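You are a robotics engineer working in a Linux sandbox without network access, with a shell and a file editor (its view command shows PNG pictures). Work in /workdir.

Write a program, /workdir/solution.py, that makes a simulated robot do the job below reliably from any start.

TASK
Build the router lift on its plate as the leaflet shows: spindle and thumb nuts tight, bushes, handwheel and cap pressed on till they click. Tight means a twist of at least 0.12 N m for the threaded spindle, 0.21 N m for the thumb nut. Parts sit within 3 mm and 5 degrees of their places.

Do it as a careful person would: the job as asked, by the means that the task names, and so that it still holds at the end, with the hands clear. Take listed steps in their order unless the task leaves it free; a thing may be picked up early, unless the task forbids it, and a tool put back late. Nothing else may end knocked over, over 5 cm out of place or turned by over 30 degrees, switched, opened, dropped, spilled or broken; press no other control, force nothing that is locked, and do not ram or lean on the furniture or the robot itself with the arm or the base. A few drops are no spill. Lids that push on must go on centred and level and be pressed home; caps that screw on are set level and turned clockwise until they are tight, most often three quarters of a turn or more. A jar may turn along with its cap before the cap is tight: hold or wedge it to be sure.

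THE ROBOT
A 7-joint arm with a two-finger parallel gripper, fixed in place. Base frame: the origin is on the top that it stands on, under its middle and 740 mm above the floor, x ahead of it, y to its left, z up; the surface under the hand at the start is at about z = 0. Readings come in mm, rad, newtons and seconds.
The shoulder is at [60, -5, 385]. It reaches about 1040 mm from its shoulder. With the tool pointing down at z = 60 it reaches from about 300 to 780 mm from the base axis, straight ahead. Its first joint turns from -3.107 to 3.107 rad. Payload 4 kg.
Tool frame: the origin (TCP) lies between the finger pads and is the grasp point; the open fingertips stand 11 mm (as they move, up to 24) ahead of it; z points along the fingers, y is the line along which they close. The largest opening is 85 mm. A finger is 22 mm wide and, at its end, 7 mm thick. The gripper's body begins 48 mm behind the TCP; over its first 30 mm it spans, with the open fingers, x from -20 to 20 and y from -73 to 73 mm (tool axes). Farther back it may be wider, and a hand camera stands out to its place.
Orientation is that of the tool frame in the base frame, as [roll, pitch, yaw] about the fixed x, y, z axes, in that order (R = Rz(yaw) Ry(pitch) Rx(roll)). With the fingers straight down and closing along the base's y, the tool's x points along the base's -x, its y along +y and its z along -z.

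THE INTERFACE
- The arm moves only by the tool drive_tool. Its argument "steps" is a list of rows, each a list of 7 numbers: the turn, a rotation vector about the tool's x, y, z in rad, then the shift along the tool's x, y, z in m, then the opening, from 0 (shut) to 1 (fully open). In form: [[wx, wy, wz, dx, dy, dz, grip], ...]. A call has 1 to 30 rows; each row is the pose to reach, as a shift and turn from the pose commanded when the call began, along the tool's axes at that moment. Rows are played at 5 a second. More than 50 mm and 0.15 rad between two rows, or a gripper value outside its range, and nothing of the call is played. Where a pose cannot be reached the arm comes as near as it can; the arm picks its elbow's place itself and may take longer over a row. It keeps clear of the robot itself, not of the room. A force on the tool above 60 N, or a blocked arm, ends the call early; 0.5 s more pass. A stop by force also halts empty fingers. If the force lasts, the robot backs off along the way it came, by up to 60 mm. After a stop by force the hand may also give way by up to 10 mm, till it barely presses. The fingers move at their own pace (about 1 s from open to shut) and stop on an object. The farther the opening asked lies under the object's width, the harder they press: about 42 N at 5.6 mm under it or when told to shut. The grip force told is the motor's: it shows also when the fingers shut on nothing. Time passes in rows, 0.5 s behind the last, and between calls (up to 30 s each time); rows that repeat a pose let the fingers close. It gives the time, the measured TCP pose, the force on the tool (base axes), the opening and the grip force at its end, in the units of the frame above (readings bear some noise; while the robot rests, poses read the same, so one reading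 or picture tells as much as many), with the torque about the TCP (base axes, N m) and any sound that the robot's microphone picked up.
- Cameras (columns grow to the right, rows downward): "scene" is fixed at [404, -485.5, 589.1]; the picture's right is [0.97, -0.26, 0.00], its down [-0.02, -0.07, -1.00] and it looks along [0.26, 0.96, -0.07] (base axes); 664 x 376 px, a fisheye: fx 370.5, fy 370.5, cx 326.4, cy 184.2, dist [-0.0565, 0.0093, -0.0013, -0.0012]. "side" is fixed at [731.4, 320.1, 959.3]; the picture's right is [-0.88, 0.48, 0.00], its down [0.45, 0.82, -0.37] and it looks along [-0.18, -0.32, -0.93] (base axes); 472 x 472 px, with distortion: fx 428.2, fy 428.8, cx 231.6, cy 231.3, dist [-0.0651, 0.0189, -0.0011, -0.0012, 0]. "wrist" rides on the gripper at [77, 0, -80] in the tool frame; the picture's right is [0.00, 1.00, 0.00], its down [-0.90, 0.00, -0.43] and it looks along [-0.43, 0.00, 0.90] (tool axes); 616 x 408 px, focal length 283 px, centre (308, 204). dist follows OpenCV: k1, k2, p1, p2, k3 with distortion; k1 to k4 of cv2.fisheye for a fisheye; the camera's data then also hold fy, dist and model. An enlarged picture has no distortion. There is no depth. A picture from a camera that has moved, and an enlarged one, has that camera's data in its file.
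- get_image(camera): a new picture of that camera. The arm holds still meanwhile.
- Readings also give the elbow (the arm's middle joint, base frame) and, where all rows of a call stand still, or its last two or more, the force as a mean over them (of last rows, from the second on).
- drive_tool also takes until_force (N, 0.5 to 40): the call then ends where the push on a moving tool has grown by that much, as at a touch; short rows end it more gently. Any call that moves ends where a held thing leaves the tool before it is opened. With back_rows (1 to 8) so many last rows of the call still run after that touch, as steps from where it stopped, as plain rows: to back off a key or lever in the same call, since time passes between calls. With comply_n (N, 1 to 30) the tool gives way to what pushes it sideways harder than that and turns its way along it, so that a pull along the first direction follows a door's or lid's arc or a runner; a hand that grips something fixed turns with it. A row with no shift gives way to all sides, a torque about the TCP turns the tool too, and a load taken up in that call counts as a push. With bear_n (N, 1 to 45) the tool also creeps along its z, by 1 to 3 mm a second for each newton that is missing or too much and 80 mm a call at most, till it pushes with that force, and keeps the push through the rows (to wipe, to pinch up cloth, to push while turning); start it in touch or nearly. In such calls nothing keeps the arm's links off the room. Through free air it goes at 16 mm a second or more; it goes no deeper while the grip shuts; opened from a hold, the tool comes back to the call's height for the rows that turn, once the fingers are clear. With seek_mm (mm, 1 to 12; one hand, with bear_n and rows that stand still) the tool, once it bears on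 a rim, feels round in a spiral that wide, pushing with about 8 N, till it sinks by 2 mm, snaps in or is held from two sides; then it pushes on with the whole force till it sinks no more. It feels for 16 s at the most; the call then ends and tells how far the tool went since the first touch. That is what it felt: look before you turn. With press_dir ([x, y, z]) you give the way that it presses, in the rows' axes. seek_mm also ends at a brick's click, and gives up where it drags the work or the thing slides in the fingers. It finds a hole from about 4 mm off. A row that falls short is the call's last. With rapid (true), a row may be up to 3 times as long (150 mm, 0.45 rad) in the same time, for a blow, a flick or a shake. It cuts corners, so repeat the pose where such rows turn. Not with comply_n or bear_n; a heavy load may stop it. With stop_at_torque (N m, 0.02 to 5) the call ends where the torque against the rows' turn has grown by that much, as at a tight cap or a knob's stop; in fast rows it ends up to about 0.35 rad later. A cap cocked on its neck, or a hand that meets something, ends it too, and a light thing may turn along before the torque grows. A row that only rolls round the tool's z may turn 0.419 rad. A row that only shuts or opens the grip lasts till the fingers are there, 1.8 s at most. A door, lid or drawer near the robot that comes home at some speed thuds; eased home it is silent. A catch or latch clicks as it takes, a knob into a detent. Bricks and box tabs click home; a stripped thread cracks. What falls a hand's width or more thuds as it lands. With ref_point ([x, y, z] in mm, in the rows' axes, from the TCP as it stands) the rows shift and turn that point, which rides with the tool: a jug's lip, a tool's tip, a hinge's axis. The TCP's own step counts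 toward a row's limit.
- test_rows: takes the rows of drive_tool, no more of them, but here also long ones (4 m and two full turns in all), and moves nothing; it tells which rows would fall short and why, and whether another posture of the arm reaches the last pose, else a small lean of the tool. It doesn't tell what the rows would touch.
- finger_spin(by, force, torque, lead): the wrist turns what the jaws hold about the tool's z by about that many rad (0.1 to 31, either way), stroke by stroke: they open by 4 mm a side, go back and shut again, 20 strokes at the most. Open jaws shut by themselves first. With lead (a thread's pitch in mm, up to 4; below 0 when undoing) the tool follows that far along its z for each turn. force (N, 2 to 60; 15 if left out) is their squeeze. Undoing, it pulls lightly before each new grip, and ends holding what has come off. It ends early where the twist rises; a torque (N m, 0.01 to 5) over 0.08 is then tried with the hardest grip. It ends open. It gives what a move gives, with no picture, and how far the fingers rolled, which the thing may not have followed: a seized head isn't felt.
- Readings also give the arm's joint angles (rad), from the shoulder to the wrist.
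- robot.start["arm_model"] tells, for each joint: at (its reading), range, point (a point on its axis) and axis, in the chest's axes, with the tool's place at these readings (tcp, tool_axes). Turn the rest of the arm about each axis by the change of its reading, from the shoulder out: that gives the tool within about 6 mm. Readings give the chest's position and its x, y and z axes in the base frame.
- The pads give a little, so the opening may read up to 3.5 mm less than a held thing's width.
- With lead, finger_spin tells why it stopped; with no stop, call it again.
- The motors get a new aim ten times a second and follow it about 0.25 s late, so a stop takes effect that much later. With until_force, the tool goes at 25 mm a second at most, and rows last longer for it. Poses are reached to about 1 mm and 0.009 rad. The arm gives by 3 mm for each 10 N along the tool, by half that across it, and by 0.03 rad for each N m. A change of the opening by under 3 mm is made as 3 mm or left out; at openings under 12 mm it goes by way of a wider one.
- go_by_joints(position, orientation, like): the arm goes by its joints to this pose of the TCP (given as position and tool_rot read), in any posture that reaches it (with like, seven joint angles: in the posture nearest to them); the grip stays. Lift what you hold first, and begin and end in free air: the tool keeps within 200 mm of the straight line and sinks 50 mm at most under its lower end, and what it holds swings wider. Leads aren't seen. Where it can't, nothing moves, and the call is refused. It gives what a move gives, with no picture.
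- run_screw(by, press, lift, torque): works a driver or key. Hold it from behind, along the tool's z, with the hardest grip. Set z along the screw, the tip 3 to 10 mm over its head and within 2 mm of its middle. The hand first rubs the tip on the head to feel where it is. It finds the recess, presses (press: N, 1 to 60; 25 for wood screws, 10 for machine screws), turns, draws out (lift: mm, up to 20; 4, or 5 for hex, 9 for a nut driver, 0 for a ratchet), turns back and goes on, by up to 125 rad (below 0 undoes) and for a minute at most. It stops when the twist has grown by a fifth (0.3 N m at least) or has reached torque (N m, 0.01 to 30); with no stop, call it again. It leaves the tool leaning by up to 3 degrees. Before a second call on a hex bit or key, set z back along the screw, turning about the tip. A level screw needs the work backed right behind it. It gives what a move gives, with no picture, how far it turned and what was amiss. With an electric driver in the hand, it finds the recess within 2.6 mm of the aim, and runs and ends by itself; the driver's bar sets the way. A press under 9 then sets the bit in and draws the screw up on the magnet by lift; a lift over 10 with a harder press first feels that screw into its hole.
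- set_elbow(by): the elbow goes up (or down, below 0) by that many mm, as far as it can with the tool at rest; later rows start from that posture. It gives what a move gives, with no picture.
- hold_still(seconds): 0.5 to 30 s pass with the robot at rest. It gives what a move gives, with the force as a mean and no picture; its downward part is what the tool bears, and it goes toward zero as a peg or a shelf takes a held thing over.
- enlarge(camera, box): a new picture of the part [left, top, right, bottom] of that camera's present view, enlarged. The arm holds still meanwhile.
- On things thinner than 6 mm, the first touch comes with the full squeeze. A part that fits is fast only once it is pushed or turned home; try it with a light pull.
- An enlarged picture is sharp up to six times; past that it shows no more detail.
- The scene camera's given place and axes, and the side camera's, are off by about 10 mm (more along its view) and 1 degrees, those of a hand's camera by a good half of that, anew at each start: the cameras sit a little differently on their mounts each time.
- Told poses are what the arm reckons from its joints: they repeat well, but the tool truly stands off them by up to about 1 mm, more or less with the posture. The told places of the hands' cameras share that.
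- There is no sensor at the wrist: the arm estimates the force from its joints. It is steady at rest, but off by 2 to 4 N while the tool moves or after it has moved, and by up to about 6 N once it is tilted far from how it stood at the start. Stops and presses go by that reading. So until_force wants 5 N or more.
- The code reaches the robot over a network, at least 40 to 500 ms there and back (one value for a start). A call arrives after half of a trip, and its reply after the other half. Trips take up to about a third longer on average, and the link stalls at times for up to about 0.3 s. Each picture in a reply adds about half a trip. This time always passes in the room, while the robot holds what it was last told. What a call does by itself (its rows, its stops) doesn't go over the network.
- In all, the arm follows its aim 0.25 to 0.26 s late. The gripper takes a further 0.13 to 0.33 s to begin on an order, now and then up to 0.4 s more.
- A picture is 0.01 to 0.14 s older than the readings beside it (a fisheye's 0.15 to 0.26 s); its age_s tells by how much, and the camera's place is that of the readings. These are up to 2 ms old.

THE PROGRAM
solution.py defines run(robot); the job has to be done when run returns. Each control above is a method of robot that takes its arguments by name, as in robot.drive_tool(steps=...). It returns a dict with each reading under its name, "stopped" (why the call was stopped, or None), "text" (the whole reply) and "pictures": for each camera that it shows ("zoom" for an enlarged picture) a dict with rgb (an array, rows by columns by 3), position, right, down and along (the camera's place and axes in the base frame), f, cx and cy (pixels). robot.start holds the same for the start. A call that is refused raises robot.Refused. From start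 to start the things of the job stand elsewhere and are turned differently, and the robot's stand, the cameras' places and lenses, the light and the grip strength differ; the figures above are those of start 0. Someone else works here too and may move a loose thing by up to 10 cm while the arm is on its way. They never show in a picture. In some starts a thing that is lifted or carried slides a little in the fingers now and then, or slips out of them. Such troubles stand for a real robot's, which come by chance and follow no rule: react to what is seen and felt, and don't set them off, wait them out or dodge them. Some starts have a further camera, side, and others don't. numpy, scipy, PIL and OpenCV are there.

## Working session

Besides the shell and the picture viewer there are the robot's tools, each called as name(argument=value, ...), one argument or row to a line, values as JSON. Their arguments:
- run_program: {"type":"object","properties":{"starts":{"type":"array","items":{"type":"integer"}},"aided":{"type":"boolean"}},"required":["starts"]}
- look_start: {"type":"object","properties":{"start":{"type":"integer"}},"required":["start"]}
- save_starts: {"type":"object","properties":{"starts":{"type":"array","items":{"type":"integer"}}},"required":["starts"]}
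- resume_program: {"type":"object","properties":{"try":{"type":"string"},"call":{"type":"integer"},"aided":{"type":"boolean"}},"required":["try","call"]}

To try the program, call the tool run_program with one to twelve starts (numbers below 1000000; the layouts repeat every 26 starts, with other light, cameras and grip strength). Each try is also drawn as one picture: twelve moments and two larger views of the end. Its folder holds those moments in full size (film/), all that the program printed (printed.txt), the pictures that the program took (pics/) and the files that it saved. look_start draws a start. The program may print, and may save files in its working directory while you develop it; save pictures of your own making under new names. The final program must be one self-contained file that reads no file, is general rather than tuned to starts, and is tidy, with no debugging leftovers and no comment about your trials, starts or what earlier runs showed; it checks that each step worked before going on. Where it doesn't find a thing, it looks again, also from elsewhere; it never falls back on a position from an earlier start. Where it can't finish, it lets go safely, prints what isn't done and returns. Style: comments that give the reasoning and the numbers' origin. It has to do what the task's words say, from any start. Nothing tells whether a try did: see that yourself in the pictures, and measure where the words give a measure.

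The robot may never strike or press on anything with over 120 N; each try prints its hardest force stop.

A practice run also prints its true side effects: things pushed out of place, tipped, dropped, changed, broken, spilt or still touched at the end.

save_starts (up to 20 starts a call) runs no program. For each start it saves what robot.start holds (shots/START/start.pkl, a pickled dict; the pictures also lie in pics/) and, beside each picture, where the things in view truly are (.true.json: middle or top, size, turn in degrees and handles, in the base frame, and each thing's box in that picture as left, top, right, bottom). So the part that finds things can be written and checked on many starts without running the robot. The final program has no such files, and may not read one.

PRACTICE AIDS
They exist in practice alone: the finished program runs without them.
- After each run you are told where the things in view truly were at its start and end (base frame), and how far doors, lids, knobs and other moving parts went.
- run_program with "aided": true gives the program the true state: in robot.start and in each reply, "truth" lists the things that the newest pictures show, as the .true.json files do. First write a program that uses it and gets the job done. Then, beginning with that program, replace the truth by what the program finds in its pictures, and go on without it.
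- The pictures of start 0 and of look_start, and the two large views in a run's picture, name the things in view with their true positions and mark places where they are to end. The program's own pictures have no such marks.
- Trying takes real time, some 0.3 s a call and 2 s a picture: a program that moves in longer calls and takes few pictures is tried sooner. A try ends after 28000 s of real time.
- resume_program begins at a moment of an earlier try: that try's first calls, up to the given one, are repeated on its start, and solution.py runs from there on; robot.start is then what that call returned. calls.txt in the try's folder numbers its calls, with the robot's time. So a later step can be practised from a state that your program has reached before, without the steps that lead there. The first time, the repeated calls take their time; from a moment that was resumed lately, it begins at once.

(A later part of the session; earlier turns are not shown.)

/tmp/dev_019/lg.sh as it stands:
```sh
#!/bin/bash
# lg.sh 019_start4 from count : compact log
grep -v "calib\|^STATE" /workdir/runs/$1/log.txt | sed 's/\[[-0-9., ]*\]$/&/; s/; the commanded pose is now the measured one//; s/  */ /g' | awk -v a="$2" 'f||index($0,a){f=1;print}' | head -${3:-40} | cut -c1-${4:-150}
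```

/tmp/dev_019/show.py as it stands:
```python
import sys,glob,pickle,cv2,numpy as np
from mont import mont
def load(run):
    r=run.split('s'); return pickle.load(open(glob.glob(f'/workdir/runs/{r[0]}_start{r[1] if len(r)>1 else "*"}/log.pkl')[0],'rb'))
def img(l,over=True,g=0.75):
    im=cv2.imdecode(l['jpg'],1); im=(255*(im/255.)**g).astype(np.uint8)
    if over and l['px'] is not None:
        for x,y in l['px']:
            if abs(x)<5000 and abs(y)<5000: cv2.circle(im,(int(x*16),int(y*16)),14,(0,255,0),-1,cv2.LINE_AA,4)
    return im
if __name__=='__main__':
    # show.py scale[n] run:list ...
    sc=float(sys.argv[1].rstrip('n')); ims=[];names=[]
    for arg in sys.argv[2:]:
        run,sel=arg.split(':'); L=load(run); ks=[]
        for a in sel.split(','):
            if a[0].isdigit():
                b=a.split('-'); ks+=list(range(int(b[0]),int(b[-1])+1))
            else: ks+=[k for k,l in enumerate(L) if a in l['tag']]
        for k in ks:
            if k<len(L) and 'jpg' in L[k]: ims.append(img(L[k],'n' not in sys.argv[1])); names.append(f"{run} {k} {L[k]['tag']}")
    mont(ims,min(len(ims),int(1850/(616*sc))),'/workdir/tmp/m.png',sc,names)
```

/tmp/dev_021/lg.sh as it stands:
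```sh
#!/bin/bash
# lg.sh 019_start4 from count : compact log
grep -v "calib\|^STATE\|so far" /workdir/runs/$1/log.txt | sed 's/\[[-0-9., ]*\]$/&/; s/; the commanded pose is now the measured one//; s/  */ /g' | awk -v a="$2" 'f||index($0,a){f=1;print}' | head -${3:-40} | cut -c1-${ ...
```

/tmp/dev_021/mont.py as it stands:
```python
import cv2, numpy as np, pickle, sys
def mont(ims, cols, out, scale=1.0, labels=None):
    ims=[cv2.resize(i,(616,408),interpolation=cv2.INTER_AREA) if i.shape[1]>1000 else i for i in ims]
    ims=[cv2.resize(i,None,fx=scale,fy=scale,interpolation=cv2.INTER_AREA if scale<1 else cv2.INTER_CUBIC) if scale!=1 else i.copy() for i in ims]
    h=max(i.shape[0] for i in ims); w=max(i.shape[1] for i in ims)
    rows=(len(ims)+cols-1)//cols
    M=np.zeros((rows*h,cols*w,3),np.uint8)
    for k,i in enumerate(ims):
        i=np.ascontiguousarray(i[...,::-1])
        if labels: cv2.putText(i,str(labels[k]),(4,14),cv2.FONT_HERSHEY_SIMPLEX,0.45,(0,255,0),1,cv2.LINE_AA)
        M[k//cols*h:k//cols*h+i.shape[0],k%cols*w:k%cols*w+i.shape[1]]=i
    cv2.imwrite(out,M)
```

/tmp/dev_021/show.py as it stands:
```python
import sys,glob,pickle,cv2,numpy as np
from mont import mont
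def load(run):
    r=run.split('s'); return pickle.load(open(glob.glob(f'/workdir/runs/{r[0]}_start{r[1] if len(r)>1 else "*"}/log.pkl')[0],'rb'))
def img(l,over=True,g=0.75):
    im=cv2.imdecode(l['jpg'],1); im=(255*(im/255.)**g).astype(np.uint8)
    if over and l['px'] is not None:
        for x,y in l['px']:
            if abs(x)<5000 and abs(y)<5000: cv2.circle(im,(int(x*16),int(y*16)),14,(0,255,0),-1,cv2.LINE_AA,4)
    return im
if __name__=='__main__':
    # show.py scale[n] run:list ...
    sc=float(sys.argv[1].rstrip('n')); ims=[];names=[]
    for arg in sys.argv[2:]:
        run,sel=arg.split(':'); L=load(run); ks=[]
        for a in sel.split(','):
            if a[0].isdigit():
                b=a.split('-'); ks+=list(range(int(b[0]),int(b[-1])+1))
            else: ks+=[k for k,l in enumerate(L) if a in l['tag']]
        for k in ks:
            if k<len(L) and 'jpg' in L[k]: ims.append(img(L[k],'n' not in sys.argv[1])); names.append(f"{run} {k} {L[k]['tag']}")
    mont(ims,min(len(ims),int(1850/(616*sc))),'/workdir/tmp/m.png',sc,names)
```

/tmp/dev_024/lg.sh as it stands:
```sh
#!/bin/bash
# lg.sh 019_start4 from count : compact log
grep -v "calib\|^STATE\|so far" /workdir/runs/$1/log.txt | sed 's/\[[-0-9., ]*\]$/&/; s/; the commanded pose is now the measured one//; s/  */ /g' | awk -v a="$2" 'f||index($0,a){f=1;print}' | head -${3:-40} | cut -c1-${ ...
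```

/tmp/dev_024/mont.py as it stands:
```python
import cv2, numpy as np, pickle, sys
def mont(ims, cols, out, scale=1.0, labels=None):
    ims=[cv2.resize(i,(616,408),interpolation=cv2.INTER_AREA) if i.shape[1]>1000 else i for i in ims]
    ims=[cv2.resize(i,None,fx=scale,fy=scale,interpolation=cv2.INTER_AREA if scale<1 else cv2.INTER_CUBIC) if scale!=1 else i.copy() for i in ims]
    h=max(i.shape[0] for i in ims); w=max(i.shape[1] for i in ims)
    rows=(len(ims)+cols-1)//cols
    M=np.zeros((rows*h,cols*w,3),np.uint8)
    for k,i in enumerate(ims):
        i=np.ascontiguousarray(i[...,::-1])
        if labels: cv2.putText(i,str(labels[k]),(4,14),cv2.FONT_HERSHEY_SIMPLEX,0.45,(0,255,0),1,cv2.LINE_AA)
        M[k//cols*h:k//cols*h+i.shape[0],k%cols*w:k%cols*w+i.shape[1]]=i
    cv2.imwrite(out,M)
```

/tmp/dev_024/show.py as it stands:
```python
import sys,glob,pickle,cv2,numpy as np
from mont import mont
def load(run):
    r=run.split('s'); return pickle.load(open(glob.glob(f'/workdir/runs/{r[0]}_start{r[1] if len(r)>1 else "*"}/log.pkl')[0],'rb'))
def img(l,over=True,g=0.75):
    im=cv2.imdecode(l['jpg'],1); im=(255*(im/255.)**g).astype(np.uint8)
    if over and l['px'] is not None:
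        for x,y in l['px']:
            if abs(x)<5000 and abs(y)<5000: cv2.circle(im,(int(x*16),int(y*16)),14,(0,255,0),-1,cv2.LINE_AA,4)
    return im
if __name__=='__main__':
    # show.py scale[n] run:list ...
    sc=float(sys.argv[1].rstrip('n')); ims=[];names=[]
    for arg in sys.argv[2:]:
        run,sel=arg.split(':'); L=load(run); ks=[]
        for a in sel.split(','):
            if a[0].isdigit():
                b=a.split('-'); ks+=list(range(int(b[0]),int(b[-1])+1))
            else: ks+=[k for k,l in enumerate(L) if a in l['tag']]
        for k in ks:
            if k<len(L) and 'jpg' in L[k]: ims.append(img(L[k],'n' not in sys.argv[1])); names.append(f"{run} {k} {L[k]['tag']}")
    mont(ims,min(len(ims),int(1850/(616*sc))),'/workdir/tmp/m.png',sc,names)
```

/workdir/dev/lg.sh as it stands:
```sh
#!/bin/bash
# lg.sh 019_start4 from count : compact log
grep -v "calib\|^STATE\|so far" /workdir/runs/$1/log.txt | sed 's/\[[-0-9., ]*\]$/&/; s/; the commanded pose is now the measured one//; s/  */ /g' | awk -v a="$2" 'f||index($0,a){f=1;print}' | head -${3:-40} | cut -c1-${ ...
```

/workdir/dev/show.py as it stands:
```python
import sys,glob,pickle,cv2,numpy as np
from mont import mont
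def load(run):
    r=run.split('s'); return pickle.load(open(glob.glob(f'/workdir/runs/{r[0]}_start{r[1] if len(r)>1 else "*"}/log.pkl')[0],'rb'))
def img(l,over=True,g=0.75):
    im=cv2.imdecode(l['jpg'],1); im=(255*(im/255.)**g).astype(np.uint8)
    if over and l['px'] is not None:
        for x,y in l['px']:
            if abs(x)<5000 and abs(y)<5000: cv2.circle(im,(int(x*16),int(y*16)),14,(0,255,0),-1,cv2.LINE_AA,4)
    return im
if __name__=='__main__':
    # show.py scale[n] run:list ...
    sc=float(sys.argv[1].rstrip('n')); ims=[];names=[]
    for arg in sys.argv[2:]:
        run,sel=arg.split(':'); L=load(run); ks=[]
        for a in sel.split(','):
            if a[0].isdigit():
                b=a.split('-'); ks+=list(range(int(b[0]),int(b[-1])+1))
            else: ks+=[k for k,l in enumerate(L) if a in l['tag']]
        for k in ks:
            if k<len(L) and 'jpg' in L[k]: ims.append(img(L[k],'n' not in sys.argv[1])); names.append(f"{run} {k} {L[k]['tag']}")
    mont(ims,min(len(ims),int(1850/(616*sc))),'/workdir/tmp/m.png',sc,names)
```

run_program(
  starts=[26,27,28,29,30,31,32,34,35,36],
  aided=true,
)

```text
start 26: the program ran to its end; ended at 1470 s after 578 calls; force stops 0; side effects: none; picture: runs/024_start26/film.png
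truly, at the start (base frame, mm): lift carriage middle [657.0, -241.0, 31.0], turned 135.0 degrees; lift bridge middle [576.0, 53.0, 33.0], turned 135.0 degrees; thrust bearing middle [675.0, -102.0, 26.0], turned 135.0 degrees; brass collar middle [718.0, -60.0, 29.0], turned 135.0 degrees; scale ring middle [456.0, 202.0, 24.0], turned 135.0 degrees; guide rod middle [304.0, 57.0, 79.0], turned 135.0 degrees; rubber buffer middle [725.0, -152.0, 24.0], turned 135.0 degrees; pillar tube middle [354.0, 106.0, 74.0], turned 135.0 degrees; pillar washer middle [399.0, 152.0, 33.0], turned 135.0 degrees; guide rod middle [262.0, 99.0, 79.0], turned 135.0 degrees; rubber buffer middle [774.0, -201.0, 24.0], turned 135.0 degrees; pillar tube middle [311.0, 149.0, 74.0], turned 135.0 degrees; pillar washer middle [357.0, 195.0, 33.0], turned 135.0 degrees; threaded spindle middle [219.0, 142.0, 92.0], turned 135.0 degrees; handwheel middle [403.0, 255.0, 37.0], turned 135.0 degrees; hub cap middle [350.0, 308.0, 28.0], turned 135.0 degrees
truly, at the end (base frame, mm): lift carriage middle [510.0, -25.0, 67.0], turned 122.0 degrees; lift bridge middle [576.0, 53.0, 33.0], turned 135.0 degrees; thrust bearing middle [471.0, -52.0, 44.0], turned 171.0 degrees; brass collar middle [718.0, -60.0, 29.0], turned 135.0 degrees; scale ring middle [456.0, 202.0, 24.0], turned 135.0 degrees; guide rod middle [514.0, -94.0, 89.0], turned 119.0 degrees; rubber buffer middle [513.0, -95.0, 54.0], turned 148.0 degrees; pillar tube middle [354.0, 106.0, 74.0], turned 135.0 degrees; pillar washer middle [400.0, 152.0, 33.0], turned 135.0 degrees; guide rod middle [369.0, -67.0, 24.0], turned 144.0 degrees; rubber buffer middle [430.0, -8.0, 54.0], turned -121.0 degrees; pillar tube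 middle [311.0, 149.0, 74.0], turned 135.0 degrees; pillar washer middle [357.0, 195.0, 33.0], turned 135.0 degrees; threaded spindle middle [180.0, 103.0, 33.0], turned 140.0 degrees; handwheel middle [403.0, 255.0, 37.0], turned 135.0 degrees; hub cap middle [350.0, 308.0, 28.0], turned 135.0 degrees
('FAILED', [(7, 'it is nowhere to be seen'), (8, 'it is nowhere to be seen')])

start 27: the program ran to its end; ended at 4115 s after 1413 calls; force stops 0; side effects: none; picture: runs/024_start27/film.png
truly, at the start (base frame, mm): lift carriage middle [728.0, -170.0, 31.0], turned 135.0 degrees; lift bridge middle [647.0, 124.0, 33.0], turned 135.0 degrees; thrust bearing middle [746.0, -32.0, 26.0], turned 135.0 degrees; brass collar middle [788.0, 11.0, 29.0], turned 135.0 degrees; scale ring middle [527.0, 272.0, 24.0], turned 135.0 degrees; guide rod middle [375.0, 127.0, 79.0], turned 135.0 degrees; rubber buffer middle [796.0, -81.0, 24.0], turned 135.0 degrees; pillar tube middle [424.0, 177.0, 74.0], turned 135.0 degrees; pillar washer middle [470.0, 223.0, 33.0], turned 135.0 degrees; guide rod middle [332.0, 170.0, 79.0], turned 135.0 degrees; rubber buffer middle [845.0, -130.0, 24.0], turned 135.0 degrees; pillar tube middle [382.0, 219.0, 74.0], turned 135.0 degrees; pillar washer middle [428.0, 265.0, 33.0], turned 135.0 degrees; threaded spindle middle [290.0, 212.0, 92.0], turned 135.0 degrees; handwheel middle [474.0, 325.0, 37.0], turned 135.0 degrees; hub cap middle [421.0, 378.0, 28.0], turned 135.0 degrees
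truly, at the end (base frame, mm): lift carriage middle [563.0, 43.0, 69.0], turned 136.0 degrees; lift bridge middle [539.0, 18.0, 142.0], turned 135.0 degrees; thrust bearing middle [539.0, 17.0, 44.0], turned -159.0 degrees; brass collar middle [539.0, 18.0, 146.0], turned 53.0 degrees; scale ring middle [539.0, 18.0, 160.0], turned -10.0 degrees; guide rod middle [582.0, -25.0, 89.0], turned 123.0 degrees; rubber buffer middle [582.0, -25.0, 54.0], turned 140.0 degrees; pillar tube middle [613.0, -57.0, 83.0], turned 113.0 degrees; pillar washer middle [613.0, -57.0, 149.0], turned 113.0 degrees; guide rod middle [497.0, 60.0, 89.0], turned -146.0 degrees; rubber buffer middle [496.0, 60.0, 54.0], turned -55.0 degrees; pillar tube middle [465.0, 92.0, 84.0], turned -168.0 degrees; pillar washer middle [707.0, 154.0, 21.0], turned -27.0 degrees; threaded spindle middle [539.0, 18.0, 115.0], turned 105.0 degrees; handwheel middle [539.0, 18.0, 186.0], turned -147.0 degrees; hub cap middle [539.0, 18.0, 207.0], turned 125.0 degrees
('FAILED', [(17, 'it is nowhere to be seen'), (19, 'it finds no way in')])

start 28: the program ran to its end; ended at 1521 s after 535 calls; force stops 0; side effects: none; picture: runs/024_start28/film.png
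truly, at the start (base frame, mm): lift carriage middle [693.0, -134.0, 31.0], turned 135.0 degrees; lift bridge middle [612.0, 159.0, 33.0], turned 135.0 degrees; thrust bearing middle [711.0, 4.0, 26.0], turned 135.0 degrees; brass collar middle [753.0, 46.0, 29.0], turned 135.0 degrees; scale ring middle [491.0, 308.0, 24.0], turned 135.0 degrees; guide rod middle [339.0, 163.0, 79.0], turned 135.0 degrees; rubber buffer middle [760.0, -46.0, 24.0], turned 135.0 degrees; pillar tube middle [389.0, 212.0, 74.0], turned 135.0 degrees; pillar washer middle [435.0, 258.0, 33.0], turned 135.0 degrees; guide rod middle [297.0, 205.0, 79.0], turned 135.0 degrees; rubber buffer middle [810.0, -95.0, 24.0], turned 135.0 degrees; pillar tube middle [346.0, 255.0, 74.0], turned 135.0 degrees; pillar washer middle [392.0, 301.0, 33.0], turned 135.0 degrees; threaded spindle middle [254.0, 248.0, 92.0], turned 135.0 degrees; handwheel middle [438.0, 361.0, 37.0], turned 135.0 degrees; hub cap middle [385.0, 414.0, 28.0], turned 135.0 degrees
truly, at the end (base frame, mm): lift carriage middle [531.0, 77.0, 69.0], turned 134.0 degrees; lift bridge middle [506.0, 54.0, 142.0], turned 135.0 degrees; thrust bearing middle [506.0, 53.0, 44.0], turned 180.0 degrees; brass collar middle [506.0, 53.0, 146.0], turned 177.0 degrees; scale ring middle [506.0, 53.0, 160.0], turned -172.0 degrees; guide rod middle [548.0, 11.0, 89.0], turned 104.0 degrees; rubber buffer middle [549.0, 11.0, 54.0], turned 136.0 degrees; pillar tube middle [580.0, -21.0, 83.0], turned 102.0 degrees; pillar washer middle [580.0, -21.0, 149.0], turned 112.0 degrees; guide rod middle [464.0, 96.0, 89.0], turned -177.0 degrees; rubber buffer middle [463.0, 96.0, 54.0], turned -130.0 degrees; pillar tube middle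 [432.0, 127.0, 83.0], turned -177.0 degrees; pillar washer middle [432.0, 127.0, 149.0], turned -177.0 degrees; threaded spindle middle [506.0, 53.0, 112.0], turned 132.0 degrees; handwheel middle [506.0, 53.0, 183.0], turned 136.0 degrees; hub cap middle [506.0, 53.0, 204.0], turned 127.0 degrees
DONE

start 29: the program ran to its end; ended at 1570 s after 555 calls; force stops 0; side effects: none; picture: runs/024_start29/film.png
truly, at the start (base frame, mm): lift carriage middle [693.0, -276.0, 31.0], turned 135.0 degrees; lift bridge middle [612.0, 18.0, 33.0], turned 135.0 degrees; thrust bearing middle [711.0, -138.0, 26.0], turned 135.0 degrees; brass collar middle [753.0, -95.0, 29.0], turned 135.0 degrees; scale ring middle [491.0, 166.0, 24.0], turned 135.0 degrees; guide rod middle [339.0, 21.0, 79.0], turned 135.0 degrees; rubber buffer middle [760.0, -187.0, 24.0], turned 135.0 degrees; pillar tube middle [389.0, 71.0, 74.0], turned 135.0 degrees; pillar washer middle [435.0, 117.0, 33.0], turned 135.0 degrees; guide rod middle [297.0, 64.0, 79.0], turned 135.0 degrees; rubber buffer middle [810.0, -237.0, 24.0], turned 135.0 degrees; pillar tube middle [346.0, 113.0, 74.0], turned 135.0 degrees; pillar washer middle [392.0, 159.0, 33.0], turned 135.0 degrees; threaded spindle middle [255.0, 106.0, 92.0], turned 135.0 degrees; handwheel middle [438.0, 219.0, 37.0], turned 135.0 degrees; hub cap middle [385.0, 272.0, 28.0], turned 135.0 degrees
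truly, at the end (base frame, mm): lift carriage middle [531.0, -64.0, 69.0], turned 135.0 degrees; lift bridge middle [506.0, -88.0, 142.0], turned 135.0 degrees; thrust bearing middle [505.0, -88.0, 44.0], turned -168.0 degrees; brass collar middle [506.0, -88.0, 146.0], turned -172.0 degrees; scale ring middle [506.0, -88.0, 160.0], turned -172.0 degrees; guide rod middle [548.0, -131.0, 89.0], turned 129.0 degrees; rubber buffer middle [548.0, -131.0, 54.0], turned 150.0 degrees; pillar tube middle [580.0, -162.0, 83.0], turned 122.0 degrees; pillar washer middle [580.0, -162.0, 149.0], turned 150.0 degrees; guide rod middle [464.0, -46.0, 89.0], turned -134.0 degrees; rubber buffer middle [463.0, -46.0, 54.0], turned -116.0 degrees; pillar tube middle [430.0, -14.0, 83.0], turned -157.0 degrees; pillar washer middle [431.0, -15.0, 149.0], turned -147.0 degrees; threaded spindle middle [506.0, -88.0, 112.0], turned 158.0 degrees; handwheel middle [506.0, -88.0, 183.0], turned 150.0 degrees; hub cap middle [506.0, -88.0, 204.0], turned 140.0 degrees
DONE

start 30: the program ran to its end; ended at 1961 s after 742 calls; force stops 0; side effects: none; picture: runs/024_start30/film.png
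truly, at the start (base frame, mm): lift carriage middle [728.0, -170.0, 31.0], turned 135.0 degrees; lift bridge middle [647.0, 124.0, 33.0], turned 135.0 degrees; thrust bearing middle [746.0, -32.0, 26.0], turned 135.0 degrees; brass collar middle [788.0, 11.0, 29.0], turned 135.0 degrees; scale ring middle [527.0, 272.0, 24.0], turned 135.0 degrees; guide rod middle [375.0, 127.0, 79.0], turned 135.0 degrees; rubber buffer middle [795.0, -81.0, 24.0], turned 135.0 degrees; pillar tube middle [424.0, 177.0, 74.0], turned 135.0 degrees; pillar washer middle [470.0, 223.0, 33.0], turned 135.0 degrees; guide rod middle [332.0, 170.0, 79.0], turned 135.0 degrees; rubber buffer middle [845.0, -131.0, 24.0], turned 135.0 degrees; pillar tube middle [382.0, 219.0, 74.0], turned 135.0 degrees; pillar washer middle [428.0, 265.0, 33.0], turned 135.0 degrees; threaded spindle middle [290.0, 212.0, 92.0], turned 135.0 degrees; handwheel middle [474.0, 325.0, 37.0], turned 135.0 degrees; hub cap middle [421.0, 378.0, 28.0], turned 135.0 degrees
truly, at the end (base frame, mm): lift carriage middle [567.0, 42.0, 69.0], turned 133.0 degrees; lift bridge middle [542.0, 18.0, 142.0], turned 135.0 degrees; thrust bearing middle [542.0, 18.0, 44.0], turned 178.0 degrees; brass collar middle [542.0, 18.0, 146.0], turned 177.0 degrees; scale ring middle [542.0, 18.0, 160.0], turned -6.0 degrees; guide rod middle [583.0, -25.0, 89.0], turned 113.0 degrees; rubber buffer middle [584.0, -25.0, 54.0], turned 136.0 degrees; pillar tube middle [616.0, -57.0, 83.0], turned 123.0 degrees; pillar washer middle [615.0, -57.0, 149.0], turned 92.0 degrees; guide rod middle [499.0, 60.0, 89.0], turned 178.0 degrees; rubber buffer middle [500.0, 60.0, 54.0], turned -125.0 degrees; pillar tube middle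 [467.0, 91.0, 83.0], turned -169.0 degrees; pillar washer middle [467.0, 92.0, 149.0], turned 158.0 degrees; threaded spindle middle [542.0, 18.0, 112.0], turned 143.0 degrees; handwheel middle [542.0, 18.0, 183.0], turned 142.0 degrees; hub cap middle [542.0, 18.0, 204.0], turned 134.0 degrees
('FAILED', [(7, 'it lies out of reach')])

start 31: the program ran to its end; ended at 1375 s after 455 calls; force stops 0; side effects: none; picture: runs/024_start31/film.png
truly, at the start (base frame, mm): lift carriage middle [728.0, -241.0, 31.0], turned 135.0 degrees; lift bridge middle [647.0, 53.0, 33.0], turned 135.0 degrees; thrust bearing middle [746.0, -103.0, 26.0], turned 135.0 degrees; brass collar middle [788.0, -60.0, 29.0], turned 135.0 degrees; scale ring middle [527.0, 202.0, 24.0], turned 135.0 degrees; guide rod middle [375.0, 57.0, 79.0], turned 135.0 degrees; rubber buffer middle [795.0, -152.0, 24.0], turned 135.0 degrees; pillar tube middle [424.0, 106.0, 74.0], turned 135.0 degrees; pillar washer middle [470.0, 152.0, 33.0], turned 135.0 degrees; guide rod middle [332.0, 99.0, 79.0], turned 135.0 degrees; rubber buffer middle [845.0, -202.0, 24.0], turned 135.0 degrees; pillar tube middle [382.0, 148.0, 74.0], turned 135.0 degrees; pillar washer middle [428.0, 194.0, 33.0], turned 135.0 degrees; threaded spindle middle [290.0, 141.0, 92.0], turned 135.0 degrees; handwheel middle [474.0, 255.0, 37.0], turned 135.0 degrees; hub cap middle [421.0, 308.0, 28.0], turned 135.0 degrees
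truly, at the end (base frame, mm): lift carriage middle [728.0, -241.0, 31.0], turned 135.0 degrees; lift bridge middle [647.0, 53.0, 33.0], turned 135.0 degrees; thrust bearing middle [541.0, -53.0, 44.0], turned -172.0 degrees; brass collar middle [788.0, -60.0, 29.0], turned 135.0 degrees; scale ring middle [527.0, 202.0, 24.0], turned 135.0 degrees; guide rod middle [694.0, 99.0, 25.0], turned 46.0 degrees; rubber buffer middle [796.0, -152.0, 24.0], turned 135.0 degrees; pillar tube middle [424.0, 106.0, 74.0], turned 135.0 degrees; pillar washer middle [470.0, 152.0, 33.0], turned 135.0 degrees; guide rod middle [332.0, 99.0, 79.0], turned 135.0 degrees; rubber buffer middle [845.0, -202.0, 24.0], turned 135.0 degrees; pillar tube middle [382.0, 148.0, 74.0], turned 135.0 degrees; pillar washer middle [428.0, 194.0, 33.0], turned 135.0 degrees; threaded spindle middle [290.0, 141.0, 92.0], turned 135.0 degrees; handwheel middle [474.0, 255.0, 37.0], turned 135.0 degrees; hub cap middle [421.0, 308.0, 28.0], turned 135.0 degrees
('FAILED', [(1, 'the arm stopped: out of reach')])

start 32: the program ran to its end; ended at 1993 s after 767 calls; force stops 0; side effects: none; picture: runs/024_start32/film.png
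truly, at the start (base frame, mm): lift carriage middle [728.0, -170.0, 31.0], turned 135.0 degrees; lift bridge middle [647.0, 124.0, 33.0], turned 135.0 degrees; thrust bearing middle [746.0, -32.0, 26.0], turned 135.0 degrees; brass collar middle [788.0, 11.0, 29.0], turned 135.0 degrees; scale ring middle [527.0, 272.0, 24.0], turned 135.0 degrees; guide rod middle [375.0, 127.0, 79.0], turned 135.0 degrees; rubber buffer middle [796.0, -81.0, 24.0], turned 135.0 degrees; pillar tube middle [424.0, 177.0, 74.0], turned 135.0 degrees; pillar washer middle [470.0, 223.0, 33.0], turned 135.0 degrees; guide rod middle [332.0, 170.0, 79.0], turned 135.0 degrees; rubber buffer middle [845.0, -130.0, 24.0], turned 135.0 degrees; pillar tube middle [382.0, 219.0, 74.0], turned 135.0 degrees; pillar washer middle [428.0, 265.0, 33.0], turned 135.0 degrees; threaded spindle middle [290.0, 212.0, 92.0], turned 135.0 degrees; handwheel middle [474.0, 325.0, 37.0], turned 135.0 degrees; hub cap middle [421.0, 378.0, 28.0], turned 135.0 degrees
truly, at the end (base frame, mm): lift carriage middle [564.0, 42.0, 69.0], turned 134.0 degrees; lift bridge middle [540.0, 18.0, 142.0], turned 135.0 degrees; thrust bearing middle [539.0, 18.0, 44.0], turned 112.0 degrees; brass collar middle [540.0, 18.0, 146.0], turned 176.0 degrees; scale ring middle [540.0, 18.0, 160.0], turned -177.0 degrees; guide rod middle [582.0, -24.0, 89.0], turned 110.0 degrees; rubber buffer middle [582.0, -25.0, 54.0], turned 135.0 degrees; pillar tube middle [614.0, -56.0, 83.0], turned 169.0 degrees; pillar washer middle [614.0, -56.0, 149.0], turned 118.0 degrees; guide rod middle [498.0, 61.0, 89.0], turned -179.0 degrees; rubber buffer middle [497.0, 60.0, 54.0], turned -110.0 degrees; pillar tube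 middle [466.0, 92.0, 83.0], turned -169.0 degrees; pillar washer middle [465.0, 92.0, 149.0], turned -142.0 degrees; threaded spindle middle [540.0, 18.0, 112.0], turned 144.0 degrees; handwheel middle [540.0, 18.0, 183.0], turned 142.0 degrees; hub cap middle [526.0, -3.0, 42.0], turned 147.0 degrees
('FAILED', [(19, 'it is nowhere to be seen')])

start 34: the program ran to its end; ended at 1728 s after 631 calls; force stops 0; side effects: none; picture: runs/024_start34/film.png
truly, at the start (base frame, mm): lift carriage middle [728.0, -241.0, 31.0], turned 135.0 degrees; lift bridge middle [647.0, 53.0, 33.0], turned 135.0 degrees; thrust bearing middle [746.0, -103.0, 26.0], turned 135.0 degrees; brass collar middle [788.0, -60.0, 29.0], turned 135.0 degrees; scale ring middle [527.0, 202.0, 24.0], turned 135.0 degrees; guide rod middle [375.0, 57.0, 79.0], turned 135.0 degrees; rubber buffer middle [795.0, -152.0, 24.0], turned 135.0 degrees; pillar tube middle [424.0, 106.0, 74.0], turned 135.0 degrees; pillar washer middle [470.0, 152.0, 33.0], turned 135.0 degrees; guide rod middle [332.0, 99.0, 79.0], turned 135.0 degrees; rubber buffer middle [845.0, -202.0, 24.0], turned 135.0 degrees; pillar tube middle [382.0, 148.0, 74.0], turned 135.0 degrees; pillar washer middle [428.0, 194.0, 33.0], turned 135.0 degrees; threaded spindle middle [290.0, 141.0, 92.0], turned 135.0 degrees; handwheel middle [474.0, 255.0, 37.0], turned 135.0 degrees; hub cap middle [421.0, 308.0, 28.0], turned 135.0 degrees
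truly, at the end (base frame, mm): lift carriage middle [566.0, -29.0, 69.0], turned 135.0 degrees; lift bridge middle [647.0, 54.0, 33.0], turned 136.0 degrees; thrust bearing middle [541.0, -53.0, 44.0], turned -167.0 degrees; brass collar middle [788.0, -60.0, 29.0], turned 135.0 degrees; scale ring middle [527.0, 202.0, 24.0], turned 135.0 degrees; guide rod middle [583.0, -96.0, 89.0], turned 124.0 degrees; rubber buffer middle [583.0, -96.0, 54.0], turned 146.0 degrees; pillar tube middle [424.0, 106.0, 74.0], turned 135.0 degrees; pillar washer middle [470.0, 152.0, 33.0], turned 135.0 degrees; guide rod middle [499.0, -10.0, 89.0], turned -141.0 degrees; rubber buffer middle [499.0, -11.0, 54.0], turned -135.0 degrees; pillar tube middle [382.0, 148.0, 74.0], turned 135.0 degrees; pillar washer middle [428.0, 194.0, 33.0], turned 135.0 degrees; threaded spindle middle [541.0, -53.0, 124.0], turned 150.0 degrees; handwheel middle [474.0, 255.0, 37.0], turned 135.0 degrees; hub cap middle [421.0, 308.0, 28.0], turned 135.0 degrees
('FAILED', [(8, 'it is nowhere to be seen')])

start 35: the program ran to its end; ended at 1435 s after 588 calls; force stops 0; side effects: none; picture: runs/024_start35/film.png
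truly, at the start (base frame, mm): lift carriage middle [728.0, -170.0, 31.0], turned 135.0 degrees; lift bridge middle [647.0, 124.0, 33.0], turned 135.0 degrees; thrust bearing middle [746.0, -32.0, 26.0], turned 135.0 degrees; brass collar middle [788.0, 11.0, 29.0], turned 135.0 degrees; scale ring middle [527.0, 272.0, 24.0], turned 135.0 degrees; guide rod middle [375.0, 127.0, 79.0], turned 135.0 degrees; rubber buffer middle [795.0, -81.0, 24.0], turned 135.0 degrees; pillar tube middle [424.0, 177.0, 74.0], turned 135.0 degrees; pillar washer middle [470.0, 223.0, 33.0], turned 135.0 degrees; guide rod middle [332.0, 170.0, 79.0], turned 135.0 degrees; rubber buffer middle [845.0, -131.0, 24.0], turned 135.0 degrees; pillar tube middle [382.0, 219.0, 74.0], turned 135.0 degrees; pillar washer middle [428.0, 265.0, 33.0], turned 135.0 degrees; threaded spindle middle [290.0, 212.0, 92.0], turned 135.0 degrees; handwheel middle [474.0, 325.0, 37.0], turned 135.0 degrees; hub cap middle [421.0, 378.0, 28.0], turned 135.0 degrees
truly, at the end (base frame, mm): lift carriage middle [565.0, 42.0, 69.0], turned 134.0 degrees; lift bridge middle [643.0, 111.0, 33.0], turned 134.0 degrees; thrust bearing middle [541.0, 18.0, 44.0], turned -178.0 degrees; brass collar middle [788.0, 11.0, 29.0], turned 135.0 degrees; scale ring middle [527.0, 272.0, 24.0], turned 135.0 degrees; guide rod middle [583.0, -25.0, 89.0], turned 110.0 degrees; rubber buffer middle [583.0, -25.0, 54.0], turned 139.0 degrees; pillar tube middle [615.0, -57.0, 84.0], turned 109.0 degrees; pillar washer middle [470.0, 223.0, 33.0], turned 135.0 degrees; guide rod middle [499.0, 60.0, 89.0], turned 179.0 degrees; rubber buffer middle [498.0, 60.0, 54.0], turned -129.0 degrees; pillar tube middle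 [467.0, 91.0, 84.0], turned -169.0 degrees; pillar washer middle [428.0, 265.0, 33.0], turned 135.0 degrees; threaded spindle middle [541.0, 18.0, 112.0], turned 142.0 degrees; handwheel middle [474.0, 325.0, 37.0], turned 135.0 degrees; hub cap middle [421.0, 378.0, 28.0], turned 135.0 degrees
('FAILED', [(11, 'forced carry drop at [   0. -113.  206.]')])

start 36: the program ran to its end; ended at 1726 s after 670 calls; force stops 0; side effects: none; picture: runs/024_start36/film.png
truly, at the start (base frame, mm): lift carriage middle [728.0, -240.0, 31.0], turned 135.0 degrees; lift bridge middle [647.0, 53.0, 33.0], turned 135.0 degrees; thrust bearing middle [746.0, -102.0, 26.0], turned 135.0 degrees; brass collar middle [788.0, -60.0, 29.0], turned 135.0 degrees; scale ring middle [527.0, 202.0, 24.0], turned 135.0 degrees; guide rod middle [375.0, 57.0, 79.0], turned 135.0 degrees; rubber buffer middle [796.0, -152.0, 24.0], turned 135.0 degrees; pillar tube middle [424.0, 106.0, 74.0], turned 135.0 degrees; pillar washer middle [470.0, 152.0, 33.0], turned 135.0 degrees; guide rod middle [332.0, 99.0, 79.0], turned 135.0 degrees; rubber buffer middle [845.0, -201.0, 24.0], turned 135.0 degrees; pillar tube middle [382.0, 149.0, 74.0], turned 135.0 degrees; pillar washer middle [428.0, 195.0, 33.0], turned 135.0 degrees; threaded spindle middle [290.0, 142.0, 92.0], turned 135.0 degrees; handwheel middle [474.0, 255.0, 37.0], turned 135.0 degrees; hub cap middle [421.0, 308.0, 28.0], turned 135.0 degrees
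truly, at the end (base frame, mm): lift carriage middle [566.0, -28.0, 69.0], turned 134.0 degrees; lift bridge middle [541.0, -53.0, 142.0], turned 135.0 degrees; thrust bearing middle [541.0, -53.0, 44.0], turned -172.0 degrees; brass collar middle [541.0, -53.0, 146.0], turned -173.0 degrees; scale ring middle [541.0, -53.0, 160.0], turned -169.0 degrees; guide rod middle [583.0, -95.0, 89.0], turned 124.0 degrees; rubber buffer middle [584.0, -96.0, 54.0], turned 145.0 degrees; pillar tube middle [615.0, -127.0, 83.0], turned 118.0 degrees; pillar washer middle [615.0, -127.0, 149.0], turned 112.0 degrees; guide rod middle [563.0, 39.0, 35.0], turned 126.0 degrees; rubber buffer middle [499.0, -10.0, 54.0], turned -119.0 degrees; pillar tube middle [467.0, 21.0, 83.0], turned -117.0 degrees; pillar washer middle [467.0, 22.0, 149.0], turned 66.0 degrees; threaded spindle middle [541.0, -52.0, 112.0], turned 155.0 degrees; handwheel middle [541.0, -52.0, 183.0], turned 145.0 degrees; hub cap middle [541.0, -52.0, 204.0], turned 140.0 degrees
DONE
```

```bash
cd /workdir/dev; ./lg.sh 024_start36 "STEP 2 " 60 170
```

```text
STEP 2 guide rod call 70 t 112.8 real 126 carry
[32] c75 leaflet
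[33] c77 sight guide rod 0.953 [-0.019 0.773 0. ]
[34] c77 grasps 42 42 35.844
[35] c77 plan 12.117 14.0 -2.253 -0.0 22.0
[36] c81 sight guide rod 0.858 [0.005 0.007 0.158]
[37] c84 gripped 12.0 37.1 -0.0 22.0 -2.253
 <86 drive_tool> heard: thud [0.073, 0.246, -0.024, 1.951, 0.003, 0.944, 0.733] [414.8, 35.8, 299.0]
TROUBLE forced carry drop at [152. 27. 281.]
[38] c91 sight guide rod 0.359 [ 0.825 0.591 -0.009]
[39] c96 search 4 [35.964 35.469 34.672]
[40] c100 above [0.492 0.494 0.409 0.279 0.909 0.411 0.338 0.91 0.207]
[41] c100 beside 0.909 [221.888 70.105 -2.65 ] 1.576
[42] c104 above [0.481 0.316 0.468 0.912 0.211 0.743 0.928 0.841 0.341]
[43] c104 beside 0.928 [242.895 51.328 40.418] 1.575
[44] c108 above [0.783 0.821 0.797 0.802 0.333 0.313 0.788]
[45] c108 beside 0.821 [261.581 69.706 -1.247] 1.568
[46] c108 grasps 36 22 20.094
[47] c108 plan 15.125 14.0 3.14 0.002 11.613
TROUBLE something is in the hand's way
[48] c119 search 7 [53.892 50.433 49.524]
[49] c123 above [0.117 0.104 0.074 0.086 0.09 0.08 0.159 0.11 0.076]
[50] c123 beside 0.159 [-321.994 193.982 8.05 ] 0.497
[51] c127 above [0.495 0.526 1.124 0.881 0.372 0.295 0.889 0.242 0.909]
[52] c127 beside 1.124 [180.661 32.786 87.302] 0.021
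[53] c131 above [0.31 0.284 0.268 0.592 0.571 0.531 0.549 0.257 0.414]
[54] c131 beside 0.549 [-288.582 144.228 -16.22 ] 0.734
[55] c131 grasps 306 306 49.375
[56] c131 plan 49.375 14.0 -2.196 0.002 22.013
[57] c134 sight guide rod 0.659 [ 1.044 1.401 -0.011]
[58] c137 gripped 12.0 37.0 0.002 22.013 -2.196
[59] c140 held guide rod [0.843 0.748 0.757] [-0.4 -0.187 1.155] [-0.001 0.003 0. ] 12.0
[60] c141 sight boss 0.909 [-0.151 0.21 0.088]
[61] c143 entry False 22.738 [0.269 0.115] [-1. -0.1 0.1]
[62] c144 down False 10.538 [-2.8 -0.8 4. ]
[63] c148 seated guide rod 0.853 [-0.191 0.024 0.592]
STEP 3 rubber buffer call 148 t 293.7 real 379 
[64] c153 leaflet
[65] c155 sight rubber buffer 0.955 [ 0.218 -0.487 0.196]
[66] c155 grasps 30 30 16.594
[67] c155 plan 16.125 14.0 -2.557 0.15 6.997
[68] c157 sight rubber buffer 0.865 [ 0.079 -0.137 0.19 ]
[69] c160 gripped 40.0 36.3 0.15 6.997 -2.557
[70] c163 held rubber buffer [0.981 0.885 0.893] [ 0.419 -0.223 -0.014] [-0.001 -0.002 0. ] 40.0
[71] c164 sight guide rod 0.846 [ 0.165 -0.529 0.018]
[72] c166 entry False 121.21 [ 0.689 -0.29 ] [-0.8 -1.1 0.7]
[73] c167 down False 60.21 [-1.8 -0.8 0.9]
[74] c171 seated rubber buffer 0.768 [ 0.375 -0.72 0.209]
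STEP 4 rubber buffer call 171 t 333.8 real 440 
[75] c176 leaflet
[76] c178 sight rubber buffer 0.905 [ 0.187 -0.988 0.226]
[77] c178 grasps 18 18 20.625
[78] c178 plan 19.109 14.0 -2.604 0.35 6.94
[79] c180 sight rubber buffer 0.853 [ 0.066 -0.155 0.023]
[80] c183 gripped 40.0 36.3 0.35 6.94 -2.604
[81] c186 held rubber buffer [0.927 0.827 0.827] [ 0.388 -0.199 0.122] [ 0.002 -0.002 0. ] 40.0
[82] c187 sight guide rod 0.947 [-0.516 -0.115 0.04 ]
[83] c189 entry False 120.878 [ 0.07 -0.283] [-1.4 -0.6 2.1]
[84] c190 down False 60.478 [-3. -0.8 1.4]
[85] c194 seated rubber buffer 0.768 [0.34 0.083 0.613]
```

```bash
cd /workdir/dev; grep -n "^STEP\|TROUBLE\|FAILED" /workdir/runs/024_start26/log.txt | cut -c1-120; ./lg.sh 024_start26 "STEP 6 " 45 170
```

```text
12:STEP 0 thrust bearing call 22 t 33.0 real 0 carry
20:TROUBLE forced carry drop at [ -0.  30. 190.]
50:TROUBLE the fingers shut on nothing
89:TROUBLE it is no longer where it was seen
120:STEP 1 guide rod call 153 t 321.6 real 370 
148:STEP 2 guide rod call 178 t 363.6 real 427 
176:STEP 3 rubber buffer call 203 t 404.0 real 482 carry
193:TROUBLE forced carry drop at [-233.  -99.  186.]
219:STEP 4 rubber buffer call 238 t 460.6 real 558 
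245:STEP 5 carriage call 261 t 501.1 real 612 
272:STEP 6 bush call 285 t 549.6 real 679 lift
288:TROUBLE forced lift drop at [-250. -180.   74.]
321:STEP 7 bush call 325 t 616.7 real 815 
414:TROUBLE it finds no way in
479:FAILED 7 bush it is nowhere to be seen
480:STEP 8 threaded spindle call 473 t 1092.3 real 1801 
523:TROUBLE it doesn't show in the fingers
584:FAILED 8 threaded spindle it is nowhere to be seen
STEP 6 bush call 285 t 549.6 real 679 lift
[115] c290 leaflet
[116] c292 sight bush 0.994 [ 0.108 0.177 -0.066]
[117] c292 grasps 38 38 14.375
[118] c292 plan 11.875 14.0 -2.499 0.05 9.943
[119] c294 sight bush 0.918 [-0.083 0.103 -0.095]
[120] c297 gripped 24.8 37.8 0.05 9.943 -2.499
TROUBLE forced lift drop at [-250. -180. 74.]
[121] c305 sight bush 0.994 [-0.169 -0.961 -0.073]
[122] c305 grasps 38 38 14.375
[123] c305 plan 11.875 14.0 -2.498 0.05 9.943
[124] c307 sight bush 0.625 [-0.038 0.054 0.041]
[125] c310 gripped 23.9 37.5 0.05 9.943 -2.498
[126] c313 held bush [0.909 0.814 0.814] [ 0.041 0.012 -0.033] [-0. -0.004 -0. ] 23.9
[127] c314 sight guide rod 0.84 [-0.035 -0.117 0.019]
[128] c316 entry False 121.723 [ 0.184 -0.08 ] [-1.3 1.8 -0.2]
[129] c317 down False 42.023 [-2.1 1.1 3.6]
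 <321 drive_tool> heard: snap [-0.086, 0.777, 0.19, 1.806, -0.243, 0.583, 0.424] [512.9, -95.6, 111.6]
[130] c321 press 0.267 [-0.8 0.7 1.3] True
[131] c325 seated bush 0.658 [-0.441 -0.114 -0.196]
STEP 7 bush call 325 t 616.7 real 815 
[132] c330 leaflet
[133] c332 sight bush 0.988 [ 0.067 0.115 -0.096]
[134] c332 grasps 26 26 15.117
[135] c332 plan 13.109 14.0 -2.553 0.25 9.997
[136] c334 sight bush 0.929 [-0.101 0.189 0.03 ]
[137] c337 gripped 24.5 37.5 0.25 9.997 -2.553
[138] c340 held bush [0.849 0.749 0.749] [ 0.297 -0.028 0.056] [ 0.001 -0.003 -0. ] 24.5
[139] c341 sight guide rod 0.831 [-0.615 0.15 0.043]
[140] c343 entry False 120.739 [0.003 0.355] [ 0.1 -0.2 0. ]
[141] c344 down False 42.139 [-0.2 -0.2 0.1]
 <348 drive_tool> heard: snap [-0.068, 0.667, -0.051, 2.121, 0.098, 0.358, 1.508] [428.4, -11.4, 111.6]
[142] c348 press 0.267 [-0.4 1.5 3.4] True
[143] c352 seated bush 0.105 [-0.163 -0.022 -0.337]
[144] c354 seated bush 0.063 [0.133 0.25 4.442]
[145] c356 seated bush 0.063 [-0.349 0.507 5.733]
[146] c358 sight bush 0.277 [0.11 8.122 0.009]
[147] c363 search 7 [80.93 80.035 77.31 ]
[148] c367 above [1.677 1.675 1.678 1.682 1.661 1.665 0.474 0.768 0.74 ]
[149] c367 beside 1.682 [ 57.335 -23.44 54.232] 0.004
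[150] c367 grasps 336 7 2.121
[151] c367 plan 1.875 7.0 -1.845 -0.314 9.972
[152] c370 sight bush 0.826 [ 0.034 -0.026 -0.055]
[153] c373 gripped 23.9 37.9 -0.314 9.972 -1.845
 <374 drive_tool> heard: pop [0.272, 0.777, 0.25, 1.763, -0.051, 0.902, 0.478] [449.0, 6.5, 135.6]
```

```bash
cd /workdir/dev; python3 show.py 0.6 024s26:133,136,138,139,143,144,145,146,148; grep -n "^STEP\|TROUBLE\|FAILED\|heard" /workdir/runs/024_start36/log.txt | cut -c1-120
```

```text
12:STEP 0 thrust bearing call 22 t 33.2 real 0 
24:STEP 1 guide rod call 47 t 75.9 real 64 
36:STEP 2 guide rod call 70 t 112.8 real 126 carry
43:   <86 drive_tool> heard: thud [0.073, 0.246, -0.024, 1.951, 0.003, 0.944, 0.733] [414.8, 35.8, 299.0]
44:TROUBLE forced carry drop at [152.  27. 281.]
55:TROUBLE something is in the hand's way
72:STEP 3 rubber buffer call 148 t 293.7 real 379 
84:STEP 4 rubber buffer call 171 t 333.8 real 440 
96:STEP 5 carriage call 194 t 374.4 real 499 
107:STEP 6 bush call 216 t 418.5 real 567 
121:   <240 drive_tool> heard: snap [-0.098, 0.874, 0.145, 1.541, -0.169, 0.738, 0.311] [583.7, -95.2, 111.8]
124:STEP 7 bush call 244 t 473.4 real 684 
135:   <267 drive_tool> heard: snap [-0.143, 0.752, -0.176, 1.885, 0.246, 0.525, 1.368] [497.9, -10.0, 111.9]
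137:   <270 drive_tool> heard: thud [0.045, 0.634, -0.035, 1.665, 0.028, 0.846, 0.695] [541.7, 33.6, 205.6]
139:STEP 8 threaded spindle call 271 t 525.0 real 807 
158:STEP 9 pillar tube call 302 t 702.9 real 1256 
170:STEP 10 pillar tube call 326 t 747.4 real 1325 carry
177:   <340 drive_tool> heard: thud [0.12, 0.25, -0.239, 1.915, 0.07, 0.984, 0.326] [402.8, 113.2, 309.9]
178:TROUBLE forced carry drop at [215. -19. 291.]
192:STEP 11 bridge call 372 t 846.6 real 1456 
209:STEP 12 brass collar call 409 t 914.0 real 1546 
221:STEP 13 pillar washer call 432 t 949.7 real 1604 
233:STEP 14 pillar washer call 455 t 984.7 real 1669 carry
240:TROUBLE forced carry drop at [255. -94. 179.]
251:STEP 15 scale ring call 493 t 1048.3 real 1776 moved
275:STEP 16 thumb nut call 552 t 1165.1 real 1939 
297:STEP 17 thumb nut call 579 t 1400.9 real 2612 
319:STEP 18 handwheel call 604 t 1623.0 real 3298 lift
326:TROUBLE forced lift drop at [ 266. -171.   71.]
336:   <641 drive_tool> heard: snap [-0.204, 0.614, -0.148, 1.635, 0.112, 0.904, 0.799] [541.1, -52.1, 224.9]
339:STEP 19 hub cap call 644 t 1687.5 real 3414 
349:   <664 drive_tool> heard: snap [-0.248, 0.614, -0.206, 1.646, 0.145, 0.89, 0.771] [541.0, -52.6, 224.8]
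```

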